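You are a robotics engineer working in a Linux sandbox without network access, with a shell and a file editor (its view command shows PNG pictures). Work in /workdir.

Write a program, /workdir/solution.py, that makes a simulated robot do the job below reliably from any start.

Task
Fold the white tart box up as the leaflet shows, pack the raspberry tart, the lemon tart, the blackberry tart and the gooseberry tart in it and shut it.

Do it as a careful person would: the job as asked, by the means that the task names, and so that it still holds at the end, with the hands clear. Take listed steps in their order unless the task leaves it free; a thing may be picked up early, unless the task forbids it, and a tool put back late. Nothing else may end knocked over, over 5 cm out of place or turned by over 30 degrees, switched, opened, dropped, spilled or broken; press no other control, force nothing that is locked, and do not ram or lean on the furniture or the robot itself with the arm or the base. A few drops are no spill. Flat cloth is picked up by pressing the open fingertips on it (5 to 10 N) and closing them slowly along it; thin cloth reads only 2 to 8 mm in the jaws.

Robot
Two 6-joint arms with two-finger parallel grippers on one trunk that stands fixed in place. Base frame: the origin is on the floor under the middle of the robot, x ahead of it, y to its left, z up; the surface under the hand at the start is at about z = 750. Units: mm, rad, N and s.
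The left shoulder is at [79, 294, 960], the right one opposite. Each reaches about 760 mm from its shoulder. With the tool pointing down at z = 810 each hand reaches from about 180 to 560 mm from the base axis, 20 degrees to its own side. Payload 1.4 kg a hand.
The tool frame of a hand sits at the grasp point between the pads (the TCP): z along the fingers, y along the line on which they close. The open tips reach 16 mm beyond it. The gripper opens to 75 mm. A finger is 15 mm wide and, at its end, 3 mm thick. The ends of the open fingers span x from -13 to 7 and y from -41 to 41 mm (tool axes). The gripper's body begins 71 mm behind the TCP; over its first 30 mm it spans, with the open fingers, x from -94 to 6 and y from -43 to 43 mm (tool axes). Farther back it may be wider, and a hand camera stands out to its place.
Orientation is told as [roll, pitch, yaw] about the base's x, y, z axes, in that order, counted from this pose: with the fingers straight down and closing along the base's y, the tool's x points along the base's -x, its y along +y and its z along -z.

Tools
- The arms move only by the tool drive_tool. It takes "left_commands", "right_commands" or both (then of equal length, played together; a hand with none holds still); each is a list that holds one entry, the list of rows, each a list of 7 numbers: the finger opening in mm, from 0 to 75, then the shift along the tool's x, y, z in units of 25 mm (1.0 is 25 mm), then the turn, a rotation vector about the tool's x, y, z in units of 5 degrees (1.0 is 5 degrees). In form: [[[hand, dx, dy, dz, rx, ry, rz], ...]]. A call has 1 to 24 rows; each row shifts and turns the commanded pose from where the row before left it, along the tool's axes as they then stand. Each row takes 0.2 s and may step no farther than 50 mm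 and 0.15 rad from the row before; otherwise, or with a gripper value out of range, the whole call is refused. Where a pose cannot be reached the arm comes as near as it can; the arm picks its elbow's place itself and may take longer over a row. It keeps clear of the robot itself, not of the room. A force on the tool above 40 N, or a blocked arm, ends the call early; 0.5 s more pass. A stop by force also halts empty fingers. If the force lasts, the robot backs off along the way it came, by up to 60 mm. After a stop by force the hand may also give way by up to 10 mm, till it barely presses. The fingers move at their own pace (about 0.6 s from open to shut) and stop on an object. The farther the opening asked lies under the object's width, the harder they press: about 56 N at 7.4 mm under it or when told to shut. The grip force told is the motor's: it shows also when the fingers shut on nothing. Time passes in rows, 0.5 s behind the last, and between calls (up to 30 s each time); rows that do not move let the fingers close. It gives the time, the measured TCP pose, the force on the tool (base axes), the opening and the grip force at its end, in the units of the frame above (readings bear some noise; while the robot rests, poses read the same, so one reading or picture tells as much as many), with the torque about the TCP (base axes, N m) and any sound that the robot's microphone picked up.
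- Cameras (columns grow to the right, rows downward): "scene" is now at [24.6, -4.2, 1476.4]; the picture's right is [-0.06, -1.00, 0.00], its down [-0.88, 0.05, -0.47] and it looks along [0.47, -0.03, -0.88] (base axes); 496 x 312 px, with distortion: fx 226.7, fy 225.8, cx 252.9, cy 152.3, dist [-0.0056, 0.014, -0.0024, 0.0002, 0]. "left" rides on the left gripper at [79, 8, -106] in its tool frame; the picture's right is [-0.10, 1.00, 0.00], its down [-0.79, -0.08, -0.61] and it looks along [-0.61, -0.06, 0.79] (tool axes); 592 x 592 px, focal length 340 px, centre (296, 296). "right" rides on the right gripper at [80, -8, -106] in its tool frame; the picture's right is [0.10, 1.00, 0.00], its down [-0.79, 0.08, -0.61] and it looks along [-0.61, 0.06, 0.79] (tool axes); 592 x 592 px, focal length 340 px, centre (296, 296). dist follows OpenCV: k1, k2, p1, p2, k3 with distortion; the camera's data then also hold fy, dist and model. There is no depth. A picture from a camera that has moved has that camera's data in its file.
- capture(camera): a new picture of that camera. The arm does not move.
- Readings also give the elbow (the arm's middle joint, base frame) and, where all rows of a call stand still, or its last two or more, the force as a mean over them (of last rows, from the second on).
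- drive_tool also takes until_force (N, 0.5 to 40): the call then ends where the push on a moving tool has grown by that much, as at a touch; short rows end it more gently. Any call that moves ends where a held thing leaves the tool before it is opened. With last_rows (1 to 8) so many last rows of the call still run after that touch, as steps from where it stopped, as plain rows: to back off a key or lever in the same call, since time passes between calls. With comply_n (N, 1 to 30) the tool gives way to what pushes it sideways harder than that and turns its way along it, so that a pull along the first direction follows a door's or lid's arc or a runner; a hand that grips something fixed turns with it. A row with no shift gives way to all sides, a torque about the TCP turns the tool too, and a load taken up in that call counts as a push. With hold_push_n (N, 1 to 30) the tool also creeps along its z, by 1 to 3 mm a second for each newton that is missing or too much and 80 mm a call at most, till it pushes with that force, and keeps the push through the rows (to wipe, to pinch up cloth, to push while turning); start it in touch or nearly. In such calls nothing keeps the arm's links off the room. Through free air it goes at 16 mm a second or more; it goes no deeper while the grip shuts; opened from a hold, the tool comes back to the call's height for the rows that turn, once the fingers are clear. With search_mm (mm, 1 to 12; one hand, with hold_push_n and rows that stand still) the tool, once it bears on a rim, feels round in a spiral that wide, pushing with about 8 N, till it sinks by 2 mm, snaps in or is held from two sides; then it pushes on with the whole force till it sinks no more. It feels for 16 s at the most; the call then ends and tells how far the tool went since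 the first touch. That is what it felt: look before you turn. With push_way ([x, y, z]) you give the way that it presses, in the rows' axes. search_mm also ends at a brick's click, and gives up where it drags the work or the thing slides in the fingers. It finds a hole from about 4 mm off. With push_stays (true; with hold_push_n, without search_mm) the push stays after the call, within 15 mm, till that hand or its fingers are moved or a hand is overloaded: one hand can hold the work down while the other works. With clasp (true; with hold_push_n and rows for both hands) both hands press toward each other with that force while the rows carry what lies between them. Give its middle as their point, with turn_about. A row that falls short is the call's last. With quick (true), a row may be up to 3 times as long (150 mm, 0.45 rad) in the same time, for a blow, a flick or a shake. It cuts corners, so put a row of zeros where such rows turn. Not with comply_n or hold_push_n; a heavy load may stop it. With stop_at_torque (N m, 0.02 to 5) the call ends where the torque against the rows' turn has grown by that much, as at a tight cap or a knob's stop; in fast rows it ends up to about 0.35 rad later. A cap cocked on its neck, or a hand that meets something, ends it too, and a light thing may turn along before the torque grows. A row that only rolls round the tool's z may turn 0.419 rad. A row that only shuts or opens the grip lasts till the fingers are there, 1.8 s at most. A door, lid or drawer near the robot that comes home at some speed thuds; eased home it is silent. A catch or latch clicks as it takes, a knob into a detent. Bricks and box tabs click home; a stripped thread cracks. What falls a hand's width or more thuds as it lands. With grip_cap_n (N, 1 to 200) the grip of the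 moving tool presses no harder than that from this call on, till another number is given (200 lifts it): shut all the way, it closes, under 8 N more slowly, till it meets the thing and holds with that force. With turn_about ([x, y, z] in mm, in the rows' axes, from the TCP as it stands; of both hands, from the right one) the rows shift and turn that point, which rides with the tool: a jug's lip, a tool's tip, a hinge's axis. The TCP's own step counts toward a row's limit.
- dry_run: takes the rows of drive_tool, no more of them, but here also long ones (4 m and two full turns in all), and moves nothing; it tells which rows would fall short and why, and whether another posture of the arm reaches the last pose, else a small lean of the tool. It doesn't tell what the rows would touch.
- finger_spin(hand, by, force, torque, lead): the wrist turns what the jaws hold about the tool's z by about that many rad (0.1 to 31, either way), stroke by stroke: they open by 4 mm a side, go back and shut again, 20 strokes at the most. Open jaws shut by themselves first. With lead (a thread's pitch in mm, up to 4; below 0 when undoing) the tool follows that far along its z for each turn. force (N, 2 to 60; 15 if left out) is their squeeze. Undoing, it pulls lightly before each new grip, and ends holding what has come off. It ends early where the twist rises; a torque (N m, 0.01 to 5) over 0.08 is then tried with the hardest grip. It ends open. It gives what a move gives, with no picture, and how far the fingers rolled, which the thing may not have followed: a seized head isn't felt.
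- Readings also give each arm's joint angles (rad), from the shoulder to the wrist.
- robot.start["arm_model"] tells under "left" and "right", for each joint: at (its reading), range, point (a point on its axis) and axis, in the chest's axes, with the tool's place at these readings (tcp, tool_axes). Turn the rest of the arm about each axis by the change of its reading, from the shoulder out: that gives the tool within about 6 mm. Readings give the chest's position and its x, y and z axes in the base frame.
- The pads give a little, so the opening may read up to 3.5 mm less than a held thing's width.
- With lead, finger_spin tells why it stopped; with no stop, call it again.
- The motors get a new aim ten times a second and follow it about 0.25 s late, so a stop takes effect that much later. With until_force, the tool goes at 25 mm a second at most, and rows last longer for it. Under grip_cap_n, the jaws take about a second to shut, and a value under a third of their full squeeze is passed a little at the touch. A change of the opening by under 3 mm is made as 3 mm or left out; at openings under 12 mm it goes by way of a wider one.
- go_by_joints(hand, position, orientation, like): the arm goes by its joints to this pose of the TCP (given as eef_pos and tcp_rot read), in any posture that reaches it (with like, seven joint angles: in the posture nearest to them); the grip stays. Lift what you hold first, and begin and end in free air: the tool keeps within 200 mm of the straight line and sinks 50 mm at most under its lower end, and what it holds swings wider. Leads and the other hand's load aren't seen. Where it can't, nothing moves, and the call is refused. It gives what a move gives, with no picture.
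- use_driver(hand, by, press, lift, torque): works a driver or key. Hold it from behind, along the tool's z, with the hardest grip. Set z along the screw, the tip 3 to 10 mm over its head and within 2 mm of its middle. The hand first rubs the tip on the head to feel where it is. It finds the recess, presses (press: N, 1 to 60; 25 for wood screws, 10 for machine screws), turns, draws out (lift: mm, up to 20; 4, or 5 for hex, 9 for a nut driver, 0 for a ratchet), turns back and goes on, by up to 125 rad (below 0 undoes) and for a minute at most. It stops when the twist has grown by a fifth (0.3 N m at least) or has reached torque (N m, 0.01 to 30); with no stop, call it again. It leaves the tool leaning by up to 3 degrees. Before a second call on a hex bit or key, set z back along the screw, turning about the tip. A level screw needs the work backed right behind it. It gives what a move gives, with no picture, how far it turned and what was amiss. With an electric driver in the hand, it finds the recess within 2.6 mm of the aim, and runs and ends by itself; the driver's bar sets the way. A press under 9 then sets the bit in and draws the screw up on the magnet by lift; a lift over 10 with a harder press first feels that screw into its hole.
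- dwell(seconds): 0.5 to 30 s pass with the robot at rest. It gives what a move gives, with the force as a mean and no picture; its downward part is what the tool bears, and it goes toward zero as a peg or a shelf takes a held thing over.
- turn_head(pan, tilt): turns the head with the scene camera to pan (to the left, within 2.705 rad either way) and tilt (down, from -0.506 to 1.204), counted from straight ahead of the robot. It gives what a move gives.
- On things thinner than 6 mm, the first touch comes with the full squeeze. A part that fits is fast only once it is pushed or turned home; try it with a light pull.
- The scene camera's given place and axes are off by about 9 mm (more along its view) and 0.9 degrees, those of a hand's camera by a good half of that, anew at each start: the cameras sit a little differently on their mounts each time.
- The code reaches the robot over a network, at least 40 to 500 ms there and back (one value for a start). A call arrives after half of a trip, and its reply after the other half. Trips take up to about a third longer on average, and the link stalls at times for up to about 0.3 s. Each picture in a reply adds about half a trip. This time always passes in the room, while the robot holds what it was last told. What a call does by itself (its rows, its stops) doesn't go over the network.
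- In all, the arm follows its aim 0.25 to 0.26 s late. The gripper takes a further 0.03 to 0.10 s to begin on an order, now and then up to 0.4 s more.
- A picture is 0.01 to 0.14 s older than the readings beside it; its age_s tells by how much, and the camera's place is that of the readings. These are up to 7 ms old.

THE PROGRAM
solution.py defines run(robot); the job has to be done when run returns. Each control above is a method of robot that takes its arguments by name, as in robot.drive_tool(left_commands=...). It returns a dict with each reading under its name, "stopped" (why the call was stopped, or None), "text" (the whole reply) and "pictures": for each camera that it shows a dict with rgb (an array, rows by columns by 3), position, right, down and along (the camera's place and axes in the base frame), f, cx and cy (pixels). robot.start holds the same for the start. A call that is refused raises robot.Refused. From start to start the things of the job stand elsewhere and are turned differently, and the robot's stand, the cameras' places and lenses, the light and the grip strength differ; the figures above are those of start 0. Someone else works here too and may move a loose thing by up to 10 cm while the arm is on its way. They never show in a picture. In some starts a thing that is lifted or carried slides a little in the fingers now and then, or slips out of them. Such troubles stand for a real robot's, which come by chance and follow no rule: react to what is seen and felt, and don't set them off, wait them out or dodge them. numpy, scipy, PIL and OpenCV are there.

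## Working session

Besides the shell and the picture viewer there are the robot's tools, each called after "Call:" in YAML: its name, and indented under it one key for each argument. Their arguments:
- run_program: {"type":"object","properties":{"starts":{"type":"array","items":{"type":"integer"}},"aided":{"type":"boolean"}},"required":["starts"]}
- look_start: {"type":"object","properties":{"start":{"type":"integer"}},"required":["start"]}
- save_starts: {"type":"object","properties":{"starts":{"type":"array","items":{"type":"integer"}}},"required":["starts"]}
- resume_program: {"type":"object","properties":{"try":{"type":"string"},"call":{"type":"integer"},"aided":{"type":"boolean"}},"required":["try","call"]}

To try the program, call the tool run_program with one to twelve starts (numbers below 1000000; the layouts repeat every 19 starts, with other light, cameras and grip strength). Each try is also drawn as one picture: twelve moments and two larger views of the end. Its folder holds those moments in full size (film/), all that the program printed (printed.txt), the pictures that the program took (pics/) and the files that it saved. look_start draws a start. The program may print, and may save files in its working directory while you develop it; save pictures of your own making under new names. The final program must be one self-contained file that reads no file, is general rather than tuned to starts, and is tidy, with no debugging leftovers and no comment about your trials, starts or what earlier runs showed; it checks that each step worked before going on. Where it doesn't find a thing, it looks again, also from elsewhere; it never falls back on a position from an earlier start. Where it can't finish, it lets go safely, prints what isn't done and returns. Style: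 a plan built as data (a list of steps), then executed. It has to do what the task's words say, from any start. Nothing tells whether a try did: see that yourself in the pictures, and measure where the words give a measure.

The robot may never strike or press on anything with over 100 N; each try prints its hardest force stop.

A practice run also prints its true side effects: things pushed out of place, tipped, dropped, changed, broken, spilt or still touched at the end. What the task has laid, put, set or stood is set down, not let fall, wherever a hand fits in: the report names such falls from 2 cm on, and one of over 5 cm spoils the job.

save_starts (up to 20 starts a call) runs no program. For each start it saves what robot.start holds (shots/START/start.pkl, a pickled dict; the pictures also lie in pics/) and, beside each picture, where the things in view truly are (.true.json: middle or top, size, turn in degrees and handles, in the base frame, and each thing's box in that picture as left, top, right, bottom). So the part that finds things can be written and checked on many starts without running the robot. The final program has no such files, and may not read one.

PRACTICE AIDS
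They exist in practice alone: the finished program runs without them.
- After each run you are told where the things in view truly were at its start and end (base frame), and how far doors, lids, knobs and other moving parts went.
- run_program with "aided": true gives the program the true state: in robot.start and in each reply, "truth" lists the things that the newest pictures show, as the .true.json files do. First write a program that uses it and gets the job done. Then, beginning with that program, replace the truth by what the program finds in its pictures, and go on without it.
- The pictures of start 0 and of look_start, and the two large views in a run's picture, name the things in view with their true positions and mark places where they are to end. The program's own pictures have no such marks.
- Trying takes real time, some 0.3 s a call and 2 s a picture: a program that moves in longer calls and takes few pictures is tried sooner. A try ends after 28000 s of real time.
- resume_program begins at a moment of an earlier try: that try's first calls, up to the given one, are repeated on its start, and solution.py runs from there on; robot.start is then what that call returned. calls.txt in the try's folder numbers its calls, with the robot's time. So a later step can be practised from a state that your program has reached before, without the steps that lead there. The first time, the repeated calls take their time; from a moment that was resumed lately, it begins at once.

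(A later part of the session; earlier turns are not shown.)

```bash
cd /workdir; ls; wc -l src/*.py crease.py dev.py 2>/dev/null; cat x
```

```text
core.py
crease.py
crop.py
errfit.py
exp.py
exp_law.py
fake.py
fitall.py
fits.pkl
k2.py
k3.py
k4.py
k5.py
k6.py
k7.py
k8.py
k9.py
kfit.py
last.py
lay.py
lg
lib0.py
lib1.py
mk.sh
mkx.py
mont.py
old_vision.py
pics
q.py
runs
s1.py
s10.py
s2.py
s3.py
s4.py
s5.py
s6.py
s7.py
s8.py
s9.py
shots
sim.py
solution.py
src
start0
t1.py
t2.py
t3.py
v
vis.py
vt.py
x
  110 src/a_base.py
   79 src/b_abox.py
  243 src/b_vision.py
  105 src/c_arm.py
  145 src/d_rig.py
   94 src/dev.py
  348 crease.py
 1124 total
#!/bin/bash
# x RUN CALL < body : builds an experiment
cat crease.py > exp.py; echo "def run(robot):
    rig,_=restore(robot); h='right'" >> exp.py; sed 's/^/    /' >> exp.py; python3 mkx.py $1 $2 && python3 fake.py
```

```bash
cd /workdir; cat src/a_base.py src/c_arm.py
```

```text
import cv2
import numpy as np
from scipy.linalg import block_diag
from scipy.ndimage import map_coordinates
from scipy.optimize import least_squares
from scipy.spatial.transform import Rotation

HANDS = ("left", "right")
TABLE = 750.0
CARD = 3.0
DOWN = np.diag([-1.0, 1.0, -1.0])
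TIP = np.array([1.0, 0.0, 16.0])
EX, EY, EZ = np.eye(3)


class Trouble(Exception):
    """A step that cannot be finished."""


def turn(vector):
    """The rotation matrix of a rotation vector."""
    x, y, z = vector
    angle = np.sqrt(x * x + y * y + z * z)
    if angle < 1e-9:
        return np.eye(3)
    k = np.array([[0, -z, y], [z, 0, -x], [-y, x, 0]]) / angle
    return np.eye(3) + np.sin(angle) * k + (1 - np.cos(angle)) * k @ k


def about(axis, degrees):
    return turn(np.asarray(axis, float) * np.radians(degrees))


def rotvec(matrix):
    return Rotation.from_matrix(matrix).as_rotvec()


def orthonormal(matrix):
    u, _, vt = np.linalg.svd(matrix)
    return u @ vt


def read_pose(reply, hand):
    rotation = Rotation.from_euler("xyz", reply[hand + "_tcp_rot"]).as_matrix() @ DOWN
    return np.array(reply[hand + "_eef_pos"], float), rotation


class Chain:
    """The kinematics of one arm as its motors read it."""

    JOINTS = [0, 1, 3, 4, 5, 6]
    # The give of each joint in rad per N m: in its motor, which the readings show, and behind it, which they don't.
    GIVE = np.array([1 / 300] * 3 + [1 / 11] * 3)
    HIDDEN_GIVE = np.array([0.0012, 0.0012, 0.0016, 0.0065, 0.0065, 0.0065])
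    # How far friction lets each joint trail its command.
    FRICTION = np.array([0.0005, 0.003, 0.003, 0.008, 0.009, 0.009])

    def __init__(self, start, hand):
        model = start["arm_model"][hand]
        axes, origin = np.array(start["chest axes"]).T, np.array(start["chest position"])
        self.at = np.array(model["at"])[self.JOINTS]
        self.limits = np.array(model["range"])[self.JOINTS]
        self.points = np.array(model["point"])[self.JOINTS] @ axes.T + origin
        self.axes = np.array(model["axis"])[self.JOINTS] @ axes.T
        self.axes /= np.linalg.norm(self.axes, axis=1)[:, None]
        self.tcp = axes @ np.array(model["tcp"]) + origin
        self.tool = orthonormal(axes @ np.array(model["tool_axes"]).T)

    def forward(self, q):
        """TCP position and rotation, and each joint's point and axis."""
        rotation, shift = np.eye(3), np.zeros(3)
        points, axes = np.empty((6, 3)), np.empty((6, 3))
        for i in range(6):
            points[i], axes[i] = rotation @ self.points[i] + shift, rotation @ self.axes[i]
            rotation = rotation @ turn(self.axes[i] * (q[i] - self.at[i]))
            shift = points[i] - rotation @ self.points[i]
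        return rotation @ self.tcp + shift, rotation @ self.tool, points, axes

    def inverse(self, position, rotation, q):
        """The joint angles near q for a TCP pose, or None."""
        q = np.array(q, float)
        for _ in range(25):
            p, r, points, axes = self.forward(q)
            miss = np.r_[(position - p) / 200, rotvec(rotation @ r.T)]
            if np.abs(miss).max() < 2e-4:
                return q
            jac = np.r_[np.cross(axes, p - points).T / 200, axes.T]
            step = np.linalg.solve(jac.T @ jac + 1e-4 * np.eye(6), jac.T @ miss)
            q += step * min(1.0, 0.5 / np.abs(step).max())
            q[2] = max(q[2], 0.3)
        return None

    def room(self, q):
        """How far the joints are from their nearest stop, or from the stretched elbow."""
        return min((q - self.limits[:, 0]).min(), (self.limits[:, 1] - q).min(), q[2] - 0.4)

    def effort(self, q, push):
        """The joints' torques with which the finger tips push with this force."""
        position, rotation, points, axes = self.forward(q)
        return np.cross(axes, position + rotation @ TIP - points) @ push / 1000

    def weight(self, q):
        """The torque of the links' weight on each joint."""
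        _, rotation, points, axes = self.forward(q)
        centres = [(points[1] + points[2]) / 2, (points[2] + points[3]) / 2, points[4], points[5] + rotation[:, 2] * 45]
        torque = np.zeros(6)
        for centre, mass, last in zip(centres, (1.5, 1.0, 0.8, 0.75), (2, 3, 4, 6)):
            arm = centre - points[:last]
            torque[:last] += mass * 9.81e-3 * (arm[:, 0] * axes[:last, 1] - arm[:, 1] * axes[:last, 0])
        return torque
def hand_balls(width):
    """The hand as balls (x, y, z, radius) in the tool frame."""
    finger = [(1, 1, 12, 4), (-3, 2, 0, 7), (-1, 4, -16, 7), (-16, 4, -14, 8), (-2, 6, -34, 9), (-22, 7, -32, 10),
              (-38, 7, -36, 9), (-3, 10, -54, 10), (-28, 10, -54, 12), (-56, 10, -54, 11), (-84, 10, -60, 11)]
    balls = [(x, side * (y + width / 2), z, r) for x, y, z, r in finger for side in (-1, 1)]
    balls += [(x, y, -80, 17) for x in (-10, -44, -78) for y in (-28, 0, 28)]
    balls += [(-44, 0, z, 31) for z in (-112, -140, -168)] + [(79, 0, -112, 21), (45, 0, -120, 9), (15, 0, -122, 9)]
    return np.array(balls, float)


def gap_between(a, b):
    """The least distance between two sets of balls."""
    return (np.linalg.norm(a[:, None, :3] - b[None, :, :3], axis=2) - a[:, None, 3] - b[None, :, 3]).min()


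class Arm:
    """One arm: its command, and the errors between what its motors read and where it truly is."""

    # Joint offsets, sag of three joints per N m, turn and shift of the camera on its mount.
    PRIOR = np.r_[np.zeros(6), 0.0012, 0.0016, 0.0065, np.zeros(6)]
    SPREAD = np.r_[np.full(6, 0.035), 0.0007, 0.0007, 0.002, np.full(3, 0.007), np.full(3, 4.0)]
    TIP_CORNER = np.array([5.9, 1.7, 15.7])

    def __init__(self, start, hand):
        self.hand, self.chain = hand, Chain(start, hand)
        self.errors = self.PRIOR.copy()
        self.command = read_pose(start, hand)
        self.q, self.lead = self.joints(start), np.zeros(6)
        view = View(start["pictures"][hand])
        position, rotation = self.command
        self.mount = rotation.T @ (view.position - position), rotation.T @ view.rotation
        self.sightings, self.touches, self.tips = [], [], None

    def joints(self, reply):
        q = np.array(reply[self.hand + "_joint angles"])[Chain.JOINTS]
        exact = self.chain.inverse(*read_pose(reply, self.hand), q)
        return q if exact is None else exact

    def bend(self, weight, errors):
        return errors[:6] + np.r_[0, errors[6:9], 0, 0] * weight

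    def true_pose(self, q, errors=None, weight=None):
        errors = self.errors if errors is None else errors
        weight = self.chain.weight(q) if weight is None else weight
        return self.chain.forward(q + self.bend(weight, errors))[:2]

    def camera_on(self, pose, errors=None):
        errors = self.errors if errors is None else errors
        return pose[0] + pose[1] @ (self.mount[0] + errors[12:]), pose[1] @ self.mount[1] @ turn(errors[9:12])

    def solve(self, position, rotation, q):
        """The motor angles that truly put the TCP at this pose, or None."""
        bend = self.bend(self.chain.weight(q), self.errors)
        true = self.chain.inverse(position, rotation, q + bend)
        return None if true is None else true - self.bend(self.chain.weight(true - bend), self.errors)

    def balls(self, q, width):
        """The hand, wrist and forearm as balls in the base frame."""
        position, rotation, points, _ = self.chain.forward(q + self.errors[:6])
        balls = hand_balls(width)
        balls[:, :3] = balls[:, :3] @ rotation.T + position
        links = [np.r_[points[2] + (points[3] - points[2]) * share, 42] for share in np.linspace(0, 1, 7)]
        return np.vstack([balls, np.r_[points[4], 42], np.r_[(points[3] + points[4]) / 2, 40]] + links)

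    def body_gap(self, q, width):
        """How far the hand and wrist are from the robot's platform and from the arms' feet."""
        x, y, z, radius = self.balls(q, width)[:-7].T
        platform = np.hypot(np.maximum(x - 146, 0), np.maximum(z - 835, 0))
        foot = np.hypot(np.maximum(np.hypot(x - 60, np.abs(y) - 300) - 40, 0), np.maximum(z - 990, 0))
        return (np.minimum(platform, foot) - radius).min()

    def misfits(self, errors, box):
        """Everything that was seen and felt against the model, in standard deviations."""
        parts = [(errors - self.PRIOR) / self.SPREAD]
        for q, weight, position, rotation, whiten in self.sightings:
            p, r = self.camera_on(self.true_pose(q, errors, weight), errors)
            parts.append(whiten @ np.r_[rotvec(box.rotation.T @ r @ rotation.T), box.local(p) - position])
        for q, weight, corner, z in self.touches:
            p, r = self.true_pose(q, errors, weight)
            parts.append([((p + r @ corner)[2] - z) / 0.7])
        if self.tips is not None:
            view, pixels, width = self.tips
            corners = np.array([self.TIP_CORNER * [1, side, 1] + [0, side * width / 2, 0] for side in (-1, 1)])
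            parts.append((view.project(corners, self.camera_on((np.zeros(3), np.eye(3)), errors)) - pixels).ravel() / 1.0)
        return np.concatenate(parts)

    def add_sighting(self, q, fit):
        covariance = fit.covariance + np.diag([0.003 ** 2] * 3 + [0.8 ** 2] * 3)
        self.sightings.append((q, self.chain.weight(q), *fit.pose, np.linalg.inv(np.linalg.cholesky(covariance))))


def calibrate(arms, box, guess):
    """Fits both arms' errors and the blank's place to all sightings; gives the blank's frame."""
    spread = np.array([10.0, 10.0, 0.03])

    def misfits(x):
        frame = Frame(*x[30:])
        return np.concatenate([arm.misfits(x[15 * i:15 * i + 15], frame) for i, arm in enumerate(arms)]
                              + [(x[30:] - guess.values) / spread])

    x = np.concatenate([arm.errors for arm in arms] + [box.values])
    x = least_squares(misfits, x, x_scale=np.r_[Arm.SPREAD, Arm.SPREAD, spread], loss="soft_l1", f_scale=2.0, max_nfev=12).x
    for i, arm in enumerate(arms):
        arm.errors = x[15 * i:15 * i + 15]
    return Frame(*x[30:])
```

```bash
cd /workdir; cat src/d_rig.py src/b_abox.py src/dev.py
```

```text
def attitude(yaw, lean=0.0, tilt=0.0):
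    """A hand's rotation in the box frame, in degrees.

    At yaw 0 the fingers close along Y and the camera is on the -X side. Lean swings the finger tips away
    from the camera's side; tilt swings them toward the tool's +y.
    """
    return about(EZ, yaw) @ about(EY, -lean) @ about(EX, tilt) @ DOWN


class Pose:
    """The middle of the finger tips, the hand's rotation, its opening and the force that it pushes with."""

    def __init__(self, tip, rotation, width=0.0, push=(0, 0, 0)):
        self.tip, self.rotation, self.width, self.push = np.array(tip, float), rotation, float(width), np.array(push, float)

    def but(self, tip=None, rotation=None, width=None, push=None, shift=(0, 0, 0)):
        return Pose((self.tip if tip is None else np.array(tip, float)) + shift, self.rotation if rotation is None else rotation,
                    self.width if width is None else width, self.push if push is None else push)

    def toward(self, other, share):
        return Pose(self.tip + (other.tip - self.tip) * share, self.rotation @ turn(rotvec(self.rotation.T @ other.rotation) * share),
                    self.width + (other.width - self.width) * share, self.push + (other.push - self.push) * share)


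class Rig:
    """Moves the finger tips to true poses in the box frame."""

    def __init__(self, robot):
        self.robot, self.reply = robot, robot.start
        self.arms = {hand: Arm(robot.start, hand) for hand in HANDS}
        self.box = Frame(400, 0, 0)
        self.trim = {hand: np.zeros(3) for hand in HANDS}
        self.goals = {hand: Pose(EZ, DOWN) for hand in HANDS}
        self.goals = {hand: self.where(hand) for hand in HANDS}

    def set_box(self, box):
        """Takes a new estimate of the box's frame; the hands stay where they are."""
        change = box.rotation.T @ self.box.rotation
        for hand, goal in self.goals.items():
            self.goals[hand] = Pose(box.local(self.box.world(goal.tip)), change @ goal.rotation, goal.width, change @ goal.push)
            self.trim[hand] = change @ self.trim[hand]
        self.box = box

    def joints(self, hand):
        """The joints' angles, less what the hand's push has bent them by."""
        arm = self.arms[hand]
        q = arm.joints(self.reply)
        return q - arm.chain.effort(q, self.box.rotation @ self.goals[hand].push) * Chain.HIDDEN_GIVE

    def where(self, hand):
        """The pose that the hand has got to."""
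        arm = self.arms[hand]
        position, rotation = arm.true_pose(self.joints(hand))
        return Pose(self.box.local(position + rotation @ TIP), self.box.rotation.T @ rotation, self.reply[hand + "_width"])

    def force(self, hand):
        return np.array(self.reply[hand + "_contact_force"]) @ self.box.rotation

    def joints_for(self, hand, pose, q, trim=np.zeros(3)):
        rotation = self.box.rotation @ pose.rotation
        return self.arms[hand].solve(self.box.world(pose.tip + trim) - rotation @ TIP, rotation, q)

    def fill(self, start, poses, speed, spin):
        """The poses with so many more between them that no row is longer than speed (mm) or spin (degrees)."""
        rows = []
        for pose in poses:
            length = max((np.linalg.norm(pose.tip - start.tip) + np.linalg.norm(pose.push - start.push)) / speed,
                         np.degrees(np.linalg.norm(rotvec(start.rotation.T @ pose.rotation))) / spin,
                         np.linalg.norm(pose.push - start.push) / 4)
            count = max(1, int(np.ceil(length - 1e-3)))
            rows += [start.toward(pose, (i + 1) / count) for i in range(count)]
            start = pose
        return rows

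    def rows_for(self, hand, poses):
        """The rows of drive_tool for these poses, and the arm's state after each."""
        arm = self.arms[hand]
        (position, rotation), q, lead, rows, angles = arm.command, arm.q, arm.lead, [], []
        for pose in poses:
            before, q = q, self.joints_for(hand, pose, q, self.trim[hand])
            if q is not None:
                lead = np.clip(lead + 2 * (q - before), -Chain.FRICTION, Chain.FRICTION)
                command = q + lead + arm.chain.effort(q, self.box.rotation @ pose.push) * (Chain.GIVE + Chain.HIDDEN_GIVE)
            if q is None or arm.chain.room(command) < 0.035:
                raise Trouble(f"the {hand} hand cannot reach {np.round(pose.tip)} of the box")
            p, r = arm.chain.forward(command)[:2]
            row = np.r_[np.clip(pose.width, 0, 75), rotation.T @ (p - position) / 25, rotvec(rotation.T @ r) / np.radians(5)]
            rows.append([float(value) for value in row])
            angles.append((q, lead, (p, r)))
            position, rotation = p, r
        return rows, angles

    def move(self, paths, speed=35.0, spin=6.5, rest=0, **options):
        """Takes each hand through its list of poses; says whether no stop came in between."""
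        poses = {hand: self.fill(self.goals[hand], path, speed, spin) for hand, path in paths.items()}
        count = max(map(len, poses.values())) + rest
        poses = {hand: path + path[-1:] * (count - len(path)) for hand, path in poses.items()}
        planned = {hand: self.rows_for(hand, path) for hand, path in poses.items()}
        for first in range(0, count, 24):
            last = min(first + 24, count)
            commands = {hand + "_commands": [rows[first:last]] for hand, (rows, _) in planned.items()}
            self.reply = self.robot.drive_tool(**commands, **options)
            short = [hand for hand in paths if f"{hand} hand out of reach" in self.reply["text"]]
            for hand, (rows, angles) in planned.items():
                arm = self.arms[hand]
                (arm.q, arm.lead, arm.command), self.goals[hand] = angles[last - 1], poses[hand][last - 1]
                if self.reply["stopped"] or hand in short:
                    self.take_over(hand)
            self.after(list(paths))
            if short:
                raise Trouble(f"the {short[0]} arm is in the robot's own way")
            if self.reply["stopped"]:
                return False
        return True

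    def take_over(self, hand):
        """Goes on from where the hand is, after a call that was cut short."""
        arm = self.arms[hand]
        arm.q, arm.command = arm.joints(self.reply), read_pose(self.reply, hand)
        arm.lead, self.trim[hand] = np.zeros(6), np.zeros(3)
        self.goals[hand] = self.goals[hand].but(push=np.zeros(3))
        self.goals[hand] = self.where(hand).but(width=self.goals[hand].width)

    def after(self, hands):
        pass

    def go(self, hand, *path, **options):
        return self.move({hand: list(path)}, **options)

    def settle(self, hand, within=1.0, rounds=3, axes=(1, 1, 1)):
        """Shifts the command until the tips rest at their goal despite the joints' friction."""
        for _ in range(rounds):
            miss = (self.goals[hand].tip - self.where(hand).tip) * axes
            if np.linalg.norm(miss) < within:
                return
            self.trim[hand] = np.clip(self.trim[hand] + 0.7 * miss, -12, 12)
            self.go(hand, self.goals[hand])

    def look(self, camera):
        """A new picture; a hand's camera is put where the calibration has it."""
        view = View(self.robot.capture(camera=camera)["pictures"][camera])
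        if camera in HANDS:
            arm = self.arms[camera]
            view.position, view.rotation = arm.camera_on(arm.true_pose(self.joints(camera)))
        return view
# The box frame has its origin on the table under the middle of the base, X across the box and away
# from the robot, Y toward the double front wall, Z up. All measures are those of the flat blank.
def oblong(x0, x1, y0, y1):
    return [(x0, y0), (x1, y0), (x1, y1), (x0, y1)]


def mirrored(polygon, side):
    return [(side * x, y) for x, y in polygon]


FRONT_EAR = [(89.5, 88), (134, 88), (134, 127), (124, 147.2), (89.5, 147.2)]
BACK_EAR = [(89.5, -88), (134, -88), (134, -124), (124, -144.6), (89.5, -144.6)]
WING = [(81.5, -147), (90, -148.7), (97, -153), (110, -168), (123, -192), (123, -291), (83, -308), (81.5, -308)]
SLOTS = [oblong(x, x + 36, 82.5, 86.7) for x in (-65, 29)]
# Each panel: the panel that it hangs on, a point of its crease, the way out from the crease, its convex pieces.
PANELS = {
    "base": (None, None, None, [oblong(-86.5, 86.5, -91.7, 91.6)]),
    "front wall": ("base", (0, 91.6), (0, 1), [oblong(-86.5, 86.5, 91.6, 140.5)]),
    "wall top": ("front wall", (0, 140.5), (0, 1), [oblong(-84, 84, 140.5, 147.3)]),
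    "inner wall": ("wall top", (0, 147.3), (0, 1), [[(-84, 147.3), (84, 147.3), (81.3, 193.6), (-81.3, 193.6)],
                                                    oblong(-62, -32.5, 193.6, 196.4), oblong(32.5, 62, 193.6, 196.4)]),
    "back wall": ("base", (0, -91.7), (0, -1), [oblong(-86.5, 86.5, -140.8, -91.7)]),
    "lid": ("back wall", (0, -140.8), (0, -1), [oblong(-81.5, 81.5, -314, -140.8)]),
    "flap": ("lid", (0, -314), (0, -1), [[(-76, -314), (76, -314), (66, -355), (-66, -355)]]),
}
for name, side in (("far", 1), ("near", -1)):
    PANELS[f"{name} side"] = ("base", (86.5 * side, 0), (side, 0), [mirrored(oblong(86.5, 135.6, -88, 88), side)])
    PANELS[f"{name} front ear"] = (f"{name} side", (110 * side, 88), (0, 1), [mirrored(FRONT_EAR, side)])
    PANELS[f"{name} back ear"] = (f"{name} side", (110 * side, -88), (0, -1), [mirrored(BACK_EAR, side)])
    PANELS[f"{name} wing"] = ("lid", (81.5 * side, -240), (side, 0), [mirrored(WING, side)])


def edge_samples(polygon, step=4.0):
    """Points along a convex polygon in the middle of the card, and their normals out of it."""
    corners = np.c_[polygon, np.full(len(polygon), CARD / 2)]
    samples = []
    for a, b in zip(corners, np.roll(corners, -1, 0)):
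        length = np.linalg.norm(b - a)
        if length >= 8:
            normal = np.cross(b - a, EZ) / length
            normal *= np.sign(normal @ (a - corners.mean(0)))
            samples += [(a + (b - a) * s / length, normal) for s in np.linspace(2, length - 2, max(2, int(length / step)))]
    return np.array(samples)


SAMPLES = {name: np.concatenate([edge_samples(piece) for piece in panel[3]]) for name, panel in PANELS.items()}


class Shape:
    """The card with its creases at given angles in degrees."""

    def __init__(self, angles):
        self.angles = {name: angles.get(name, 0.0) for name in PANELS}
        self.places = {"base": (np.eye(3), np.zeros(3))}
        for name, (parent, point, out, _) in PANELS.items():
            if parent:
                rotation, shift = self.places[parent]
                fold, hinge = about(np.cross(np.r_[out, 0], EZ), self.angles[name]), np.r_[point, CARD / 2]
                self.places[name] = rotation @ fold, rotation @ (hinge - fold @ hinge) + shift

    def but(self, changes):
        return Shape({**self.angles, **changes})

    def point(self, name, flat):
        """Where a point of the flat blank has got to."""
        rotation, shift = self.places[name]
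        return np.asarray(flat, float) @ rotation.T + shift

    def faces(self):
        """The corners of each piece's two faces."""
        for name, panel in PANELS.items():
            for piece in panel[3]:
                yield [self.point(name, np.c_[piece, np.full(len(piece), z)]) for z in (0.0, CARD)]

    def edges(self):
        """For all edge samples: the point, the way out of the panel and the panel's normal."""
        parts = [(self.point(name, samples[:, 0]), samples[:, 1] @ self.places[name][0].T,
                  np.tile(self.places[name][0][:, 2], (len(samples), 1))) for name, samples in SAMPLES.items()]
        return [np.concatenate(part) for part in zip(*parts)]
import pickle
BOTH = REC = True
np.set_printoptions(linewidth=200, suppress=True, precision=1)
SHORT = {'right side': 'NS', 'left side': 'FS', 'right front ear': 'NFe', 'left front ear': 'FFe', 'right back ear': 'NBe', 'left back ear': 'FBe',
         'front wall': 'FW', 'wall top': 'WT', 'inner wall': 'IW', 'back wall': 'BW', 'lid': 'LID', 'right lid wing': 'NW', 'left lid wing': 'FWg', 'lid flap': 'FL'}
def say(*a):
    with open('log.txt', 'a') as f: print(*a, file=f)
def tbox(r):
    t = [t for t in r.get('truth', []) if t['name'] == 'white tart box']
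    return t[0] if t else None
def angles(r):
    return {SHORT[t['name'][15:]]: t['now'] for t in r.get('truth', []) if 'now' in t and t['name'][15:] in SHORT}
class Spy:
    def __init__(s, robot): s.r = robot; s.n = 0; s.start = robot.start; s.Refused = robot.Refused; s.last = robot.start
    def __getattr__(s, k):
        f = getattr(s.r, k)
        def g(*a, **kw):
            s.n += 1; s.last = f(*a, **kw); return s.last
        return g
def dev_after(self, hands):
    r = self.reply; b = tbox(r)
    if REC:
      with open('rec.pkl', 'ab') as f: pickle.dump(dict(n=self.robot.n, hands=hands, r={k: v for k, v in r.items() if k != 'pictures'}, q={h: a.q for h, a in self.arms.items()}, m={h: a.joints(r) for h, a in self.arms.items()}), f)
    o = f"#{self.robot.n}"
    for h in HANDS:
        g, w = self.goals[h], self.where(h)
        if h not in hands and (w.tip[2] > 60 or not BOTH): continue
        o += f" {h[0]} g{g.tip.round(0).astype(int).tolist()} e{(w.tip-g.tip).round(1).tolist()} w{w.width:.0f} F{self.force(h).round(0).astype(int).tolist()} r{np.degrees(rotvec(w.rotation@g.rotation.T)).round(0).astype(int).tolist()} M{(np.array(r[h+'_ft_torque'])@self.box.rotation*100).round().astype(int).tolist()} G{r[h+'_gripper_force']:.0f}".replace(', ', ',')
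    if b: o += f" B{int(b['centre'][0])},{int(b['centre'][1])},{int(b['centre'][2])},{int((b['yaw']) % 360 - 180)}" + (f" tilt{b['tilt']}" if b['tilt'] else '')
    o += ' ' + ' '.join(f"{k}{v:.0f}" for k, v in sorted(angles(r).items()) if abs(v) >= 1)
    snd = [l for l in r['text'].split('\n') if not l.startswith(('stops so far', 't:', 'left_', 'right_', 'chest', 'head pan', 'left joints allow', 'right joints allow', 'stopped'))]
    say(o, r['stopped'] or '', *snd); checkpoint(self, 'at', quiet=True)
Rig.after = dev_after
def dev_calibrate(rig, n=6):
    b = tbox(rig.robot.start); guess = Frame(b['centre'][0], b['centre'][1], np.radians(b['yaw'] - 180)); rig.set_box(guess)
    park = {h: Pose(rig.box.local([230, 400 * s, 930]), rig.box.rotation.T @ attitude(0), 75) for h, s in (('left', 1), ('right', -1))}
    rig.park = park
    rig.move({h: [park[h]] for h in HANDS}); rig.look('scene')
    rng = np.random.default_rng(1)
    for h in HANDS[::-1]:
        arm = rig.arms[h]; pics = []
        while len(pics) < n:
            T = np.array([rng.uniform(-60, 60), rng.uniform(-150, 60) if h == 'right' else rng.uniform(0, 120), 0])
            W = rig.box.world(T) - arm.chain.points[0]; az = np.degrees(np.arctan2(W[1], W[0]) - rig.box.values[2])
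            R = attitude(az, rng.uniform(0, 25)) @ DOWN @ attitude(np.linspace(-80, 80, n)[len(pics)], rng.uniform(-10, 15), rng.uniform(-20, 20))
            tip = T - R @ np.array([-0.3, 0, 0.95]) * rng.uniform(190, 300) - R @ np.array([79, 0, -122])
            if tip[2] < 40 or tip[0] > 90: continue
            try: qs = rig.rows_for(h, rig.fill(rig.goals[h], [Pose(tip, R, 75), park[h]], 35, 7))[1]
            except Trouble: continue
            if min(arm.body_gap(q, 75) for q, *_ in qs) < 45: continue
            rig.go(h, Pose(tip, R, 75)); v = rig.look(h); pics.append(v.rgb)
            f = fit_camera(v, rig.box, 0.12)
            if f.share > 0.7: arm.add_sighting(arm.joints(rig.reply), f)
        arm.tips = v, find_finger_tips(pics), rig.reply[h + '_width']
        rig.go(h, park[h])
    rig.set_box(calibrate(list(rig.arms.values()), rig.box, guess))
    for h in HANDS: rig.goals[h] = rig.where(h)
    checkpoint(rig, 'cal')
import base64, io
RESUME = None
class _P(pickle.Pickler):
    def persistent_id(s, o): return 'spy' if isinstance(o, Spy) else None
    def reducer_override(s, o):
        if isinstance(o, type) and o.__name__ in globals() and globals()[o.__name__] is o and o.__module__ == __name__:
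            return eval, (f"__import__('builtins').DEVG['{o.__name__}']",)
        return NotImplemented
import builtins; builtins.DEVG = globals()
def checkpoint(rig, name, extra=None, quiet=False):
    reply = rig.reply; rig.reply = {k: v for k, v in reply.items() if k != 'pictures'}
    for a in rig.arms.values():
        if a.tips is not None: a.tips[0].rgb = None
    f = io.BytesIO(); _P(f).dump((rig, rig.robot.n, extra)); rig.reply = reply
    open(f'ck_{name}_{rig.robot.n}.pkl', 'wb').write(f.getvalue())
    if not quiet: say('== checkpoint', name, rig.robot.n)
def restore(robot):
    spy = Spy(robot)
    class U(pickle.Unpickler):
        def persistent_load(s, pid): return spy
    rig, spy.n, extra = U(io.BytesIO(base64.b64decode(RESUME))).load()
    if not hasattr(rig, 'goals'):
        rig.trim = {h: np.zeros(3) for h in HANDS}; rig.goals = {h: Pose(EZ, DOWN) for h in HANDS}; rig.goals = {h: rig.where(h) for h in HANDS}; rig.park = {h: Pose(*p, 75) for h, p in rig.park.items()}
    for a in rig.arms.values():
        if not hasattr(a, 'lead'): a.lead = np.zeros(6)
    return rig, extra
def from_truth(rig):
    b = tbox(rig.reply) or tbox(rig.robot.last)
    if not b: return
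    rig.set_box(Frame(b['centre'][0], b['centre'][1], np.radians(b['yaw'] % 360 - 180)))

MINE={'NS':'near side','FS':'far side','NFe':'near front ear','FFe':'far front ear','NBe':'near back ear','FBe':'far back ear','FW':'front wall','WT':'wall top','IW':'inner wall','BW':'back wall','LID':'lid','NW':'near wing','FWg':'far wing','FL':'flap'}
def draw_fit(f):
    im=f.view.rgb[...,::-1].copy(); o=f.outline(); found,w=nearest_steps(f.white,o.pixels,o.across,2.5); miss=np.abs(((found-o.pixels)*o.across).sum(1))
    for p,ok in zip(o.pixels,(miss<1.3)&(w>0)): cv2.circle(im,tuple((p*4).astype(int)),5,(0,160,0) if ok else (0,0,255),-1,cv2.LINE_AA,2)
    cv2.putText(im,'%.2f %d'%(f.share,f.count),(5,20),0,.7,(255,0,255),2); return im
```

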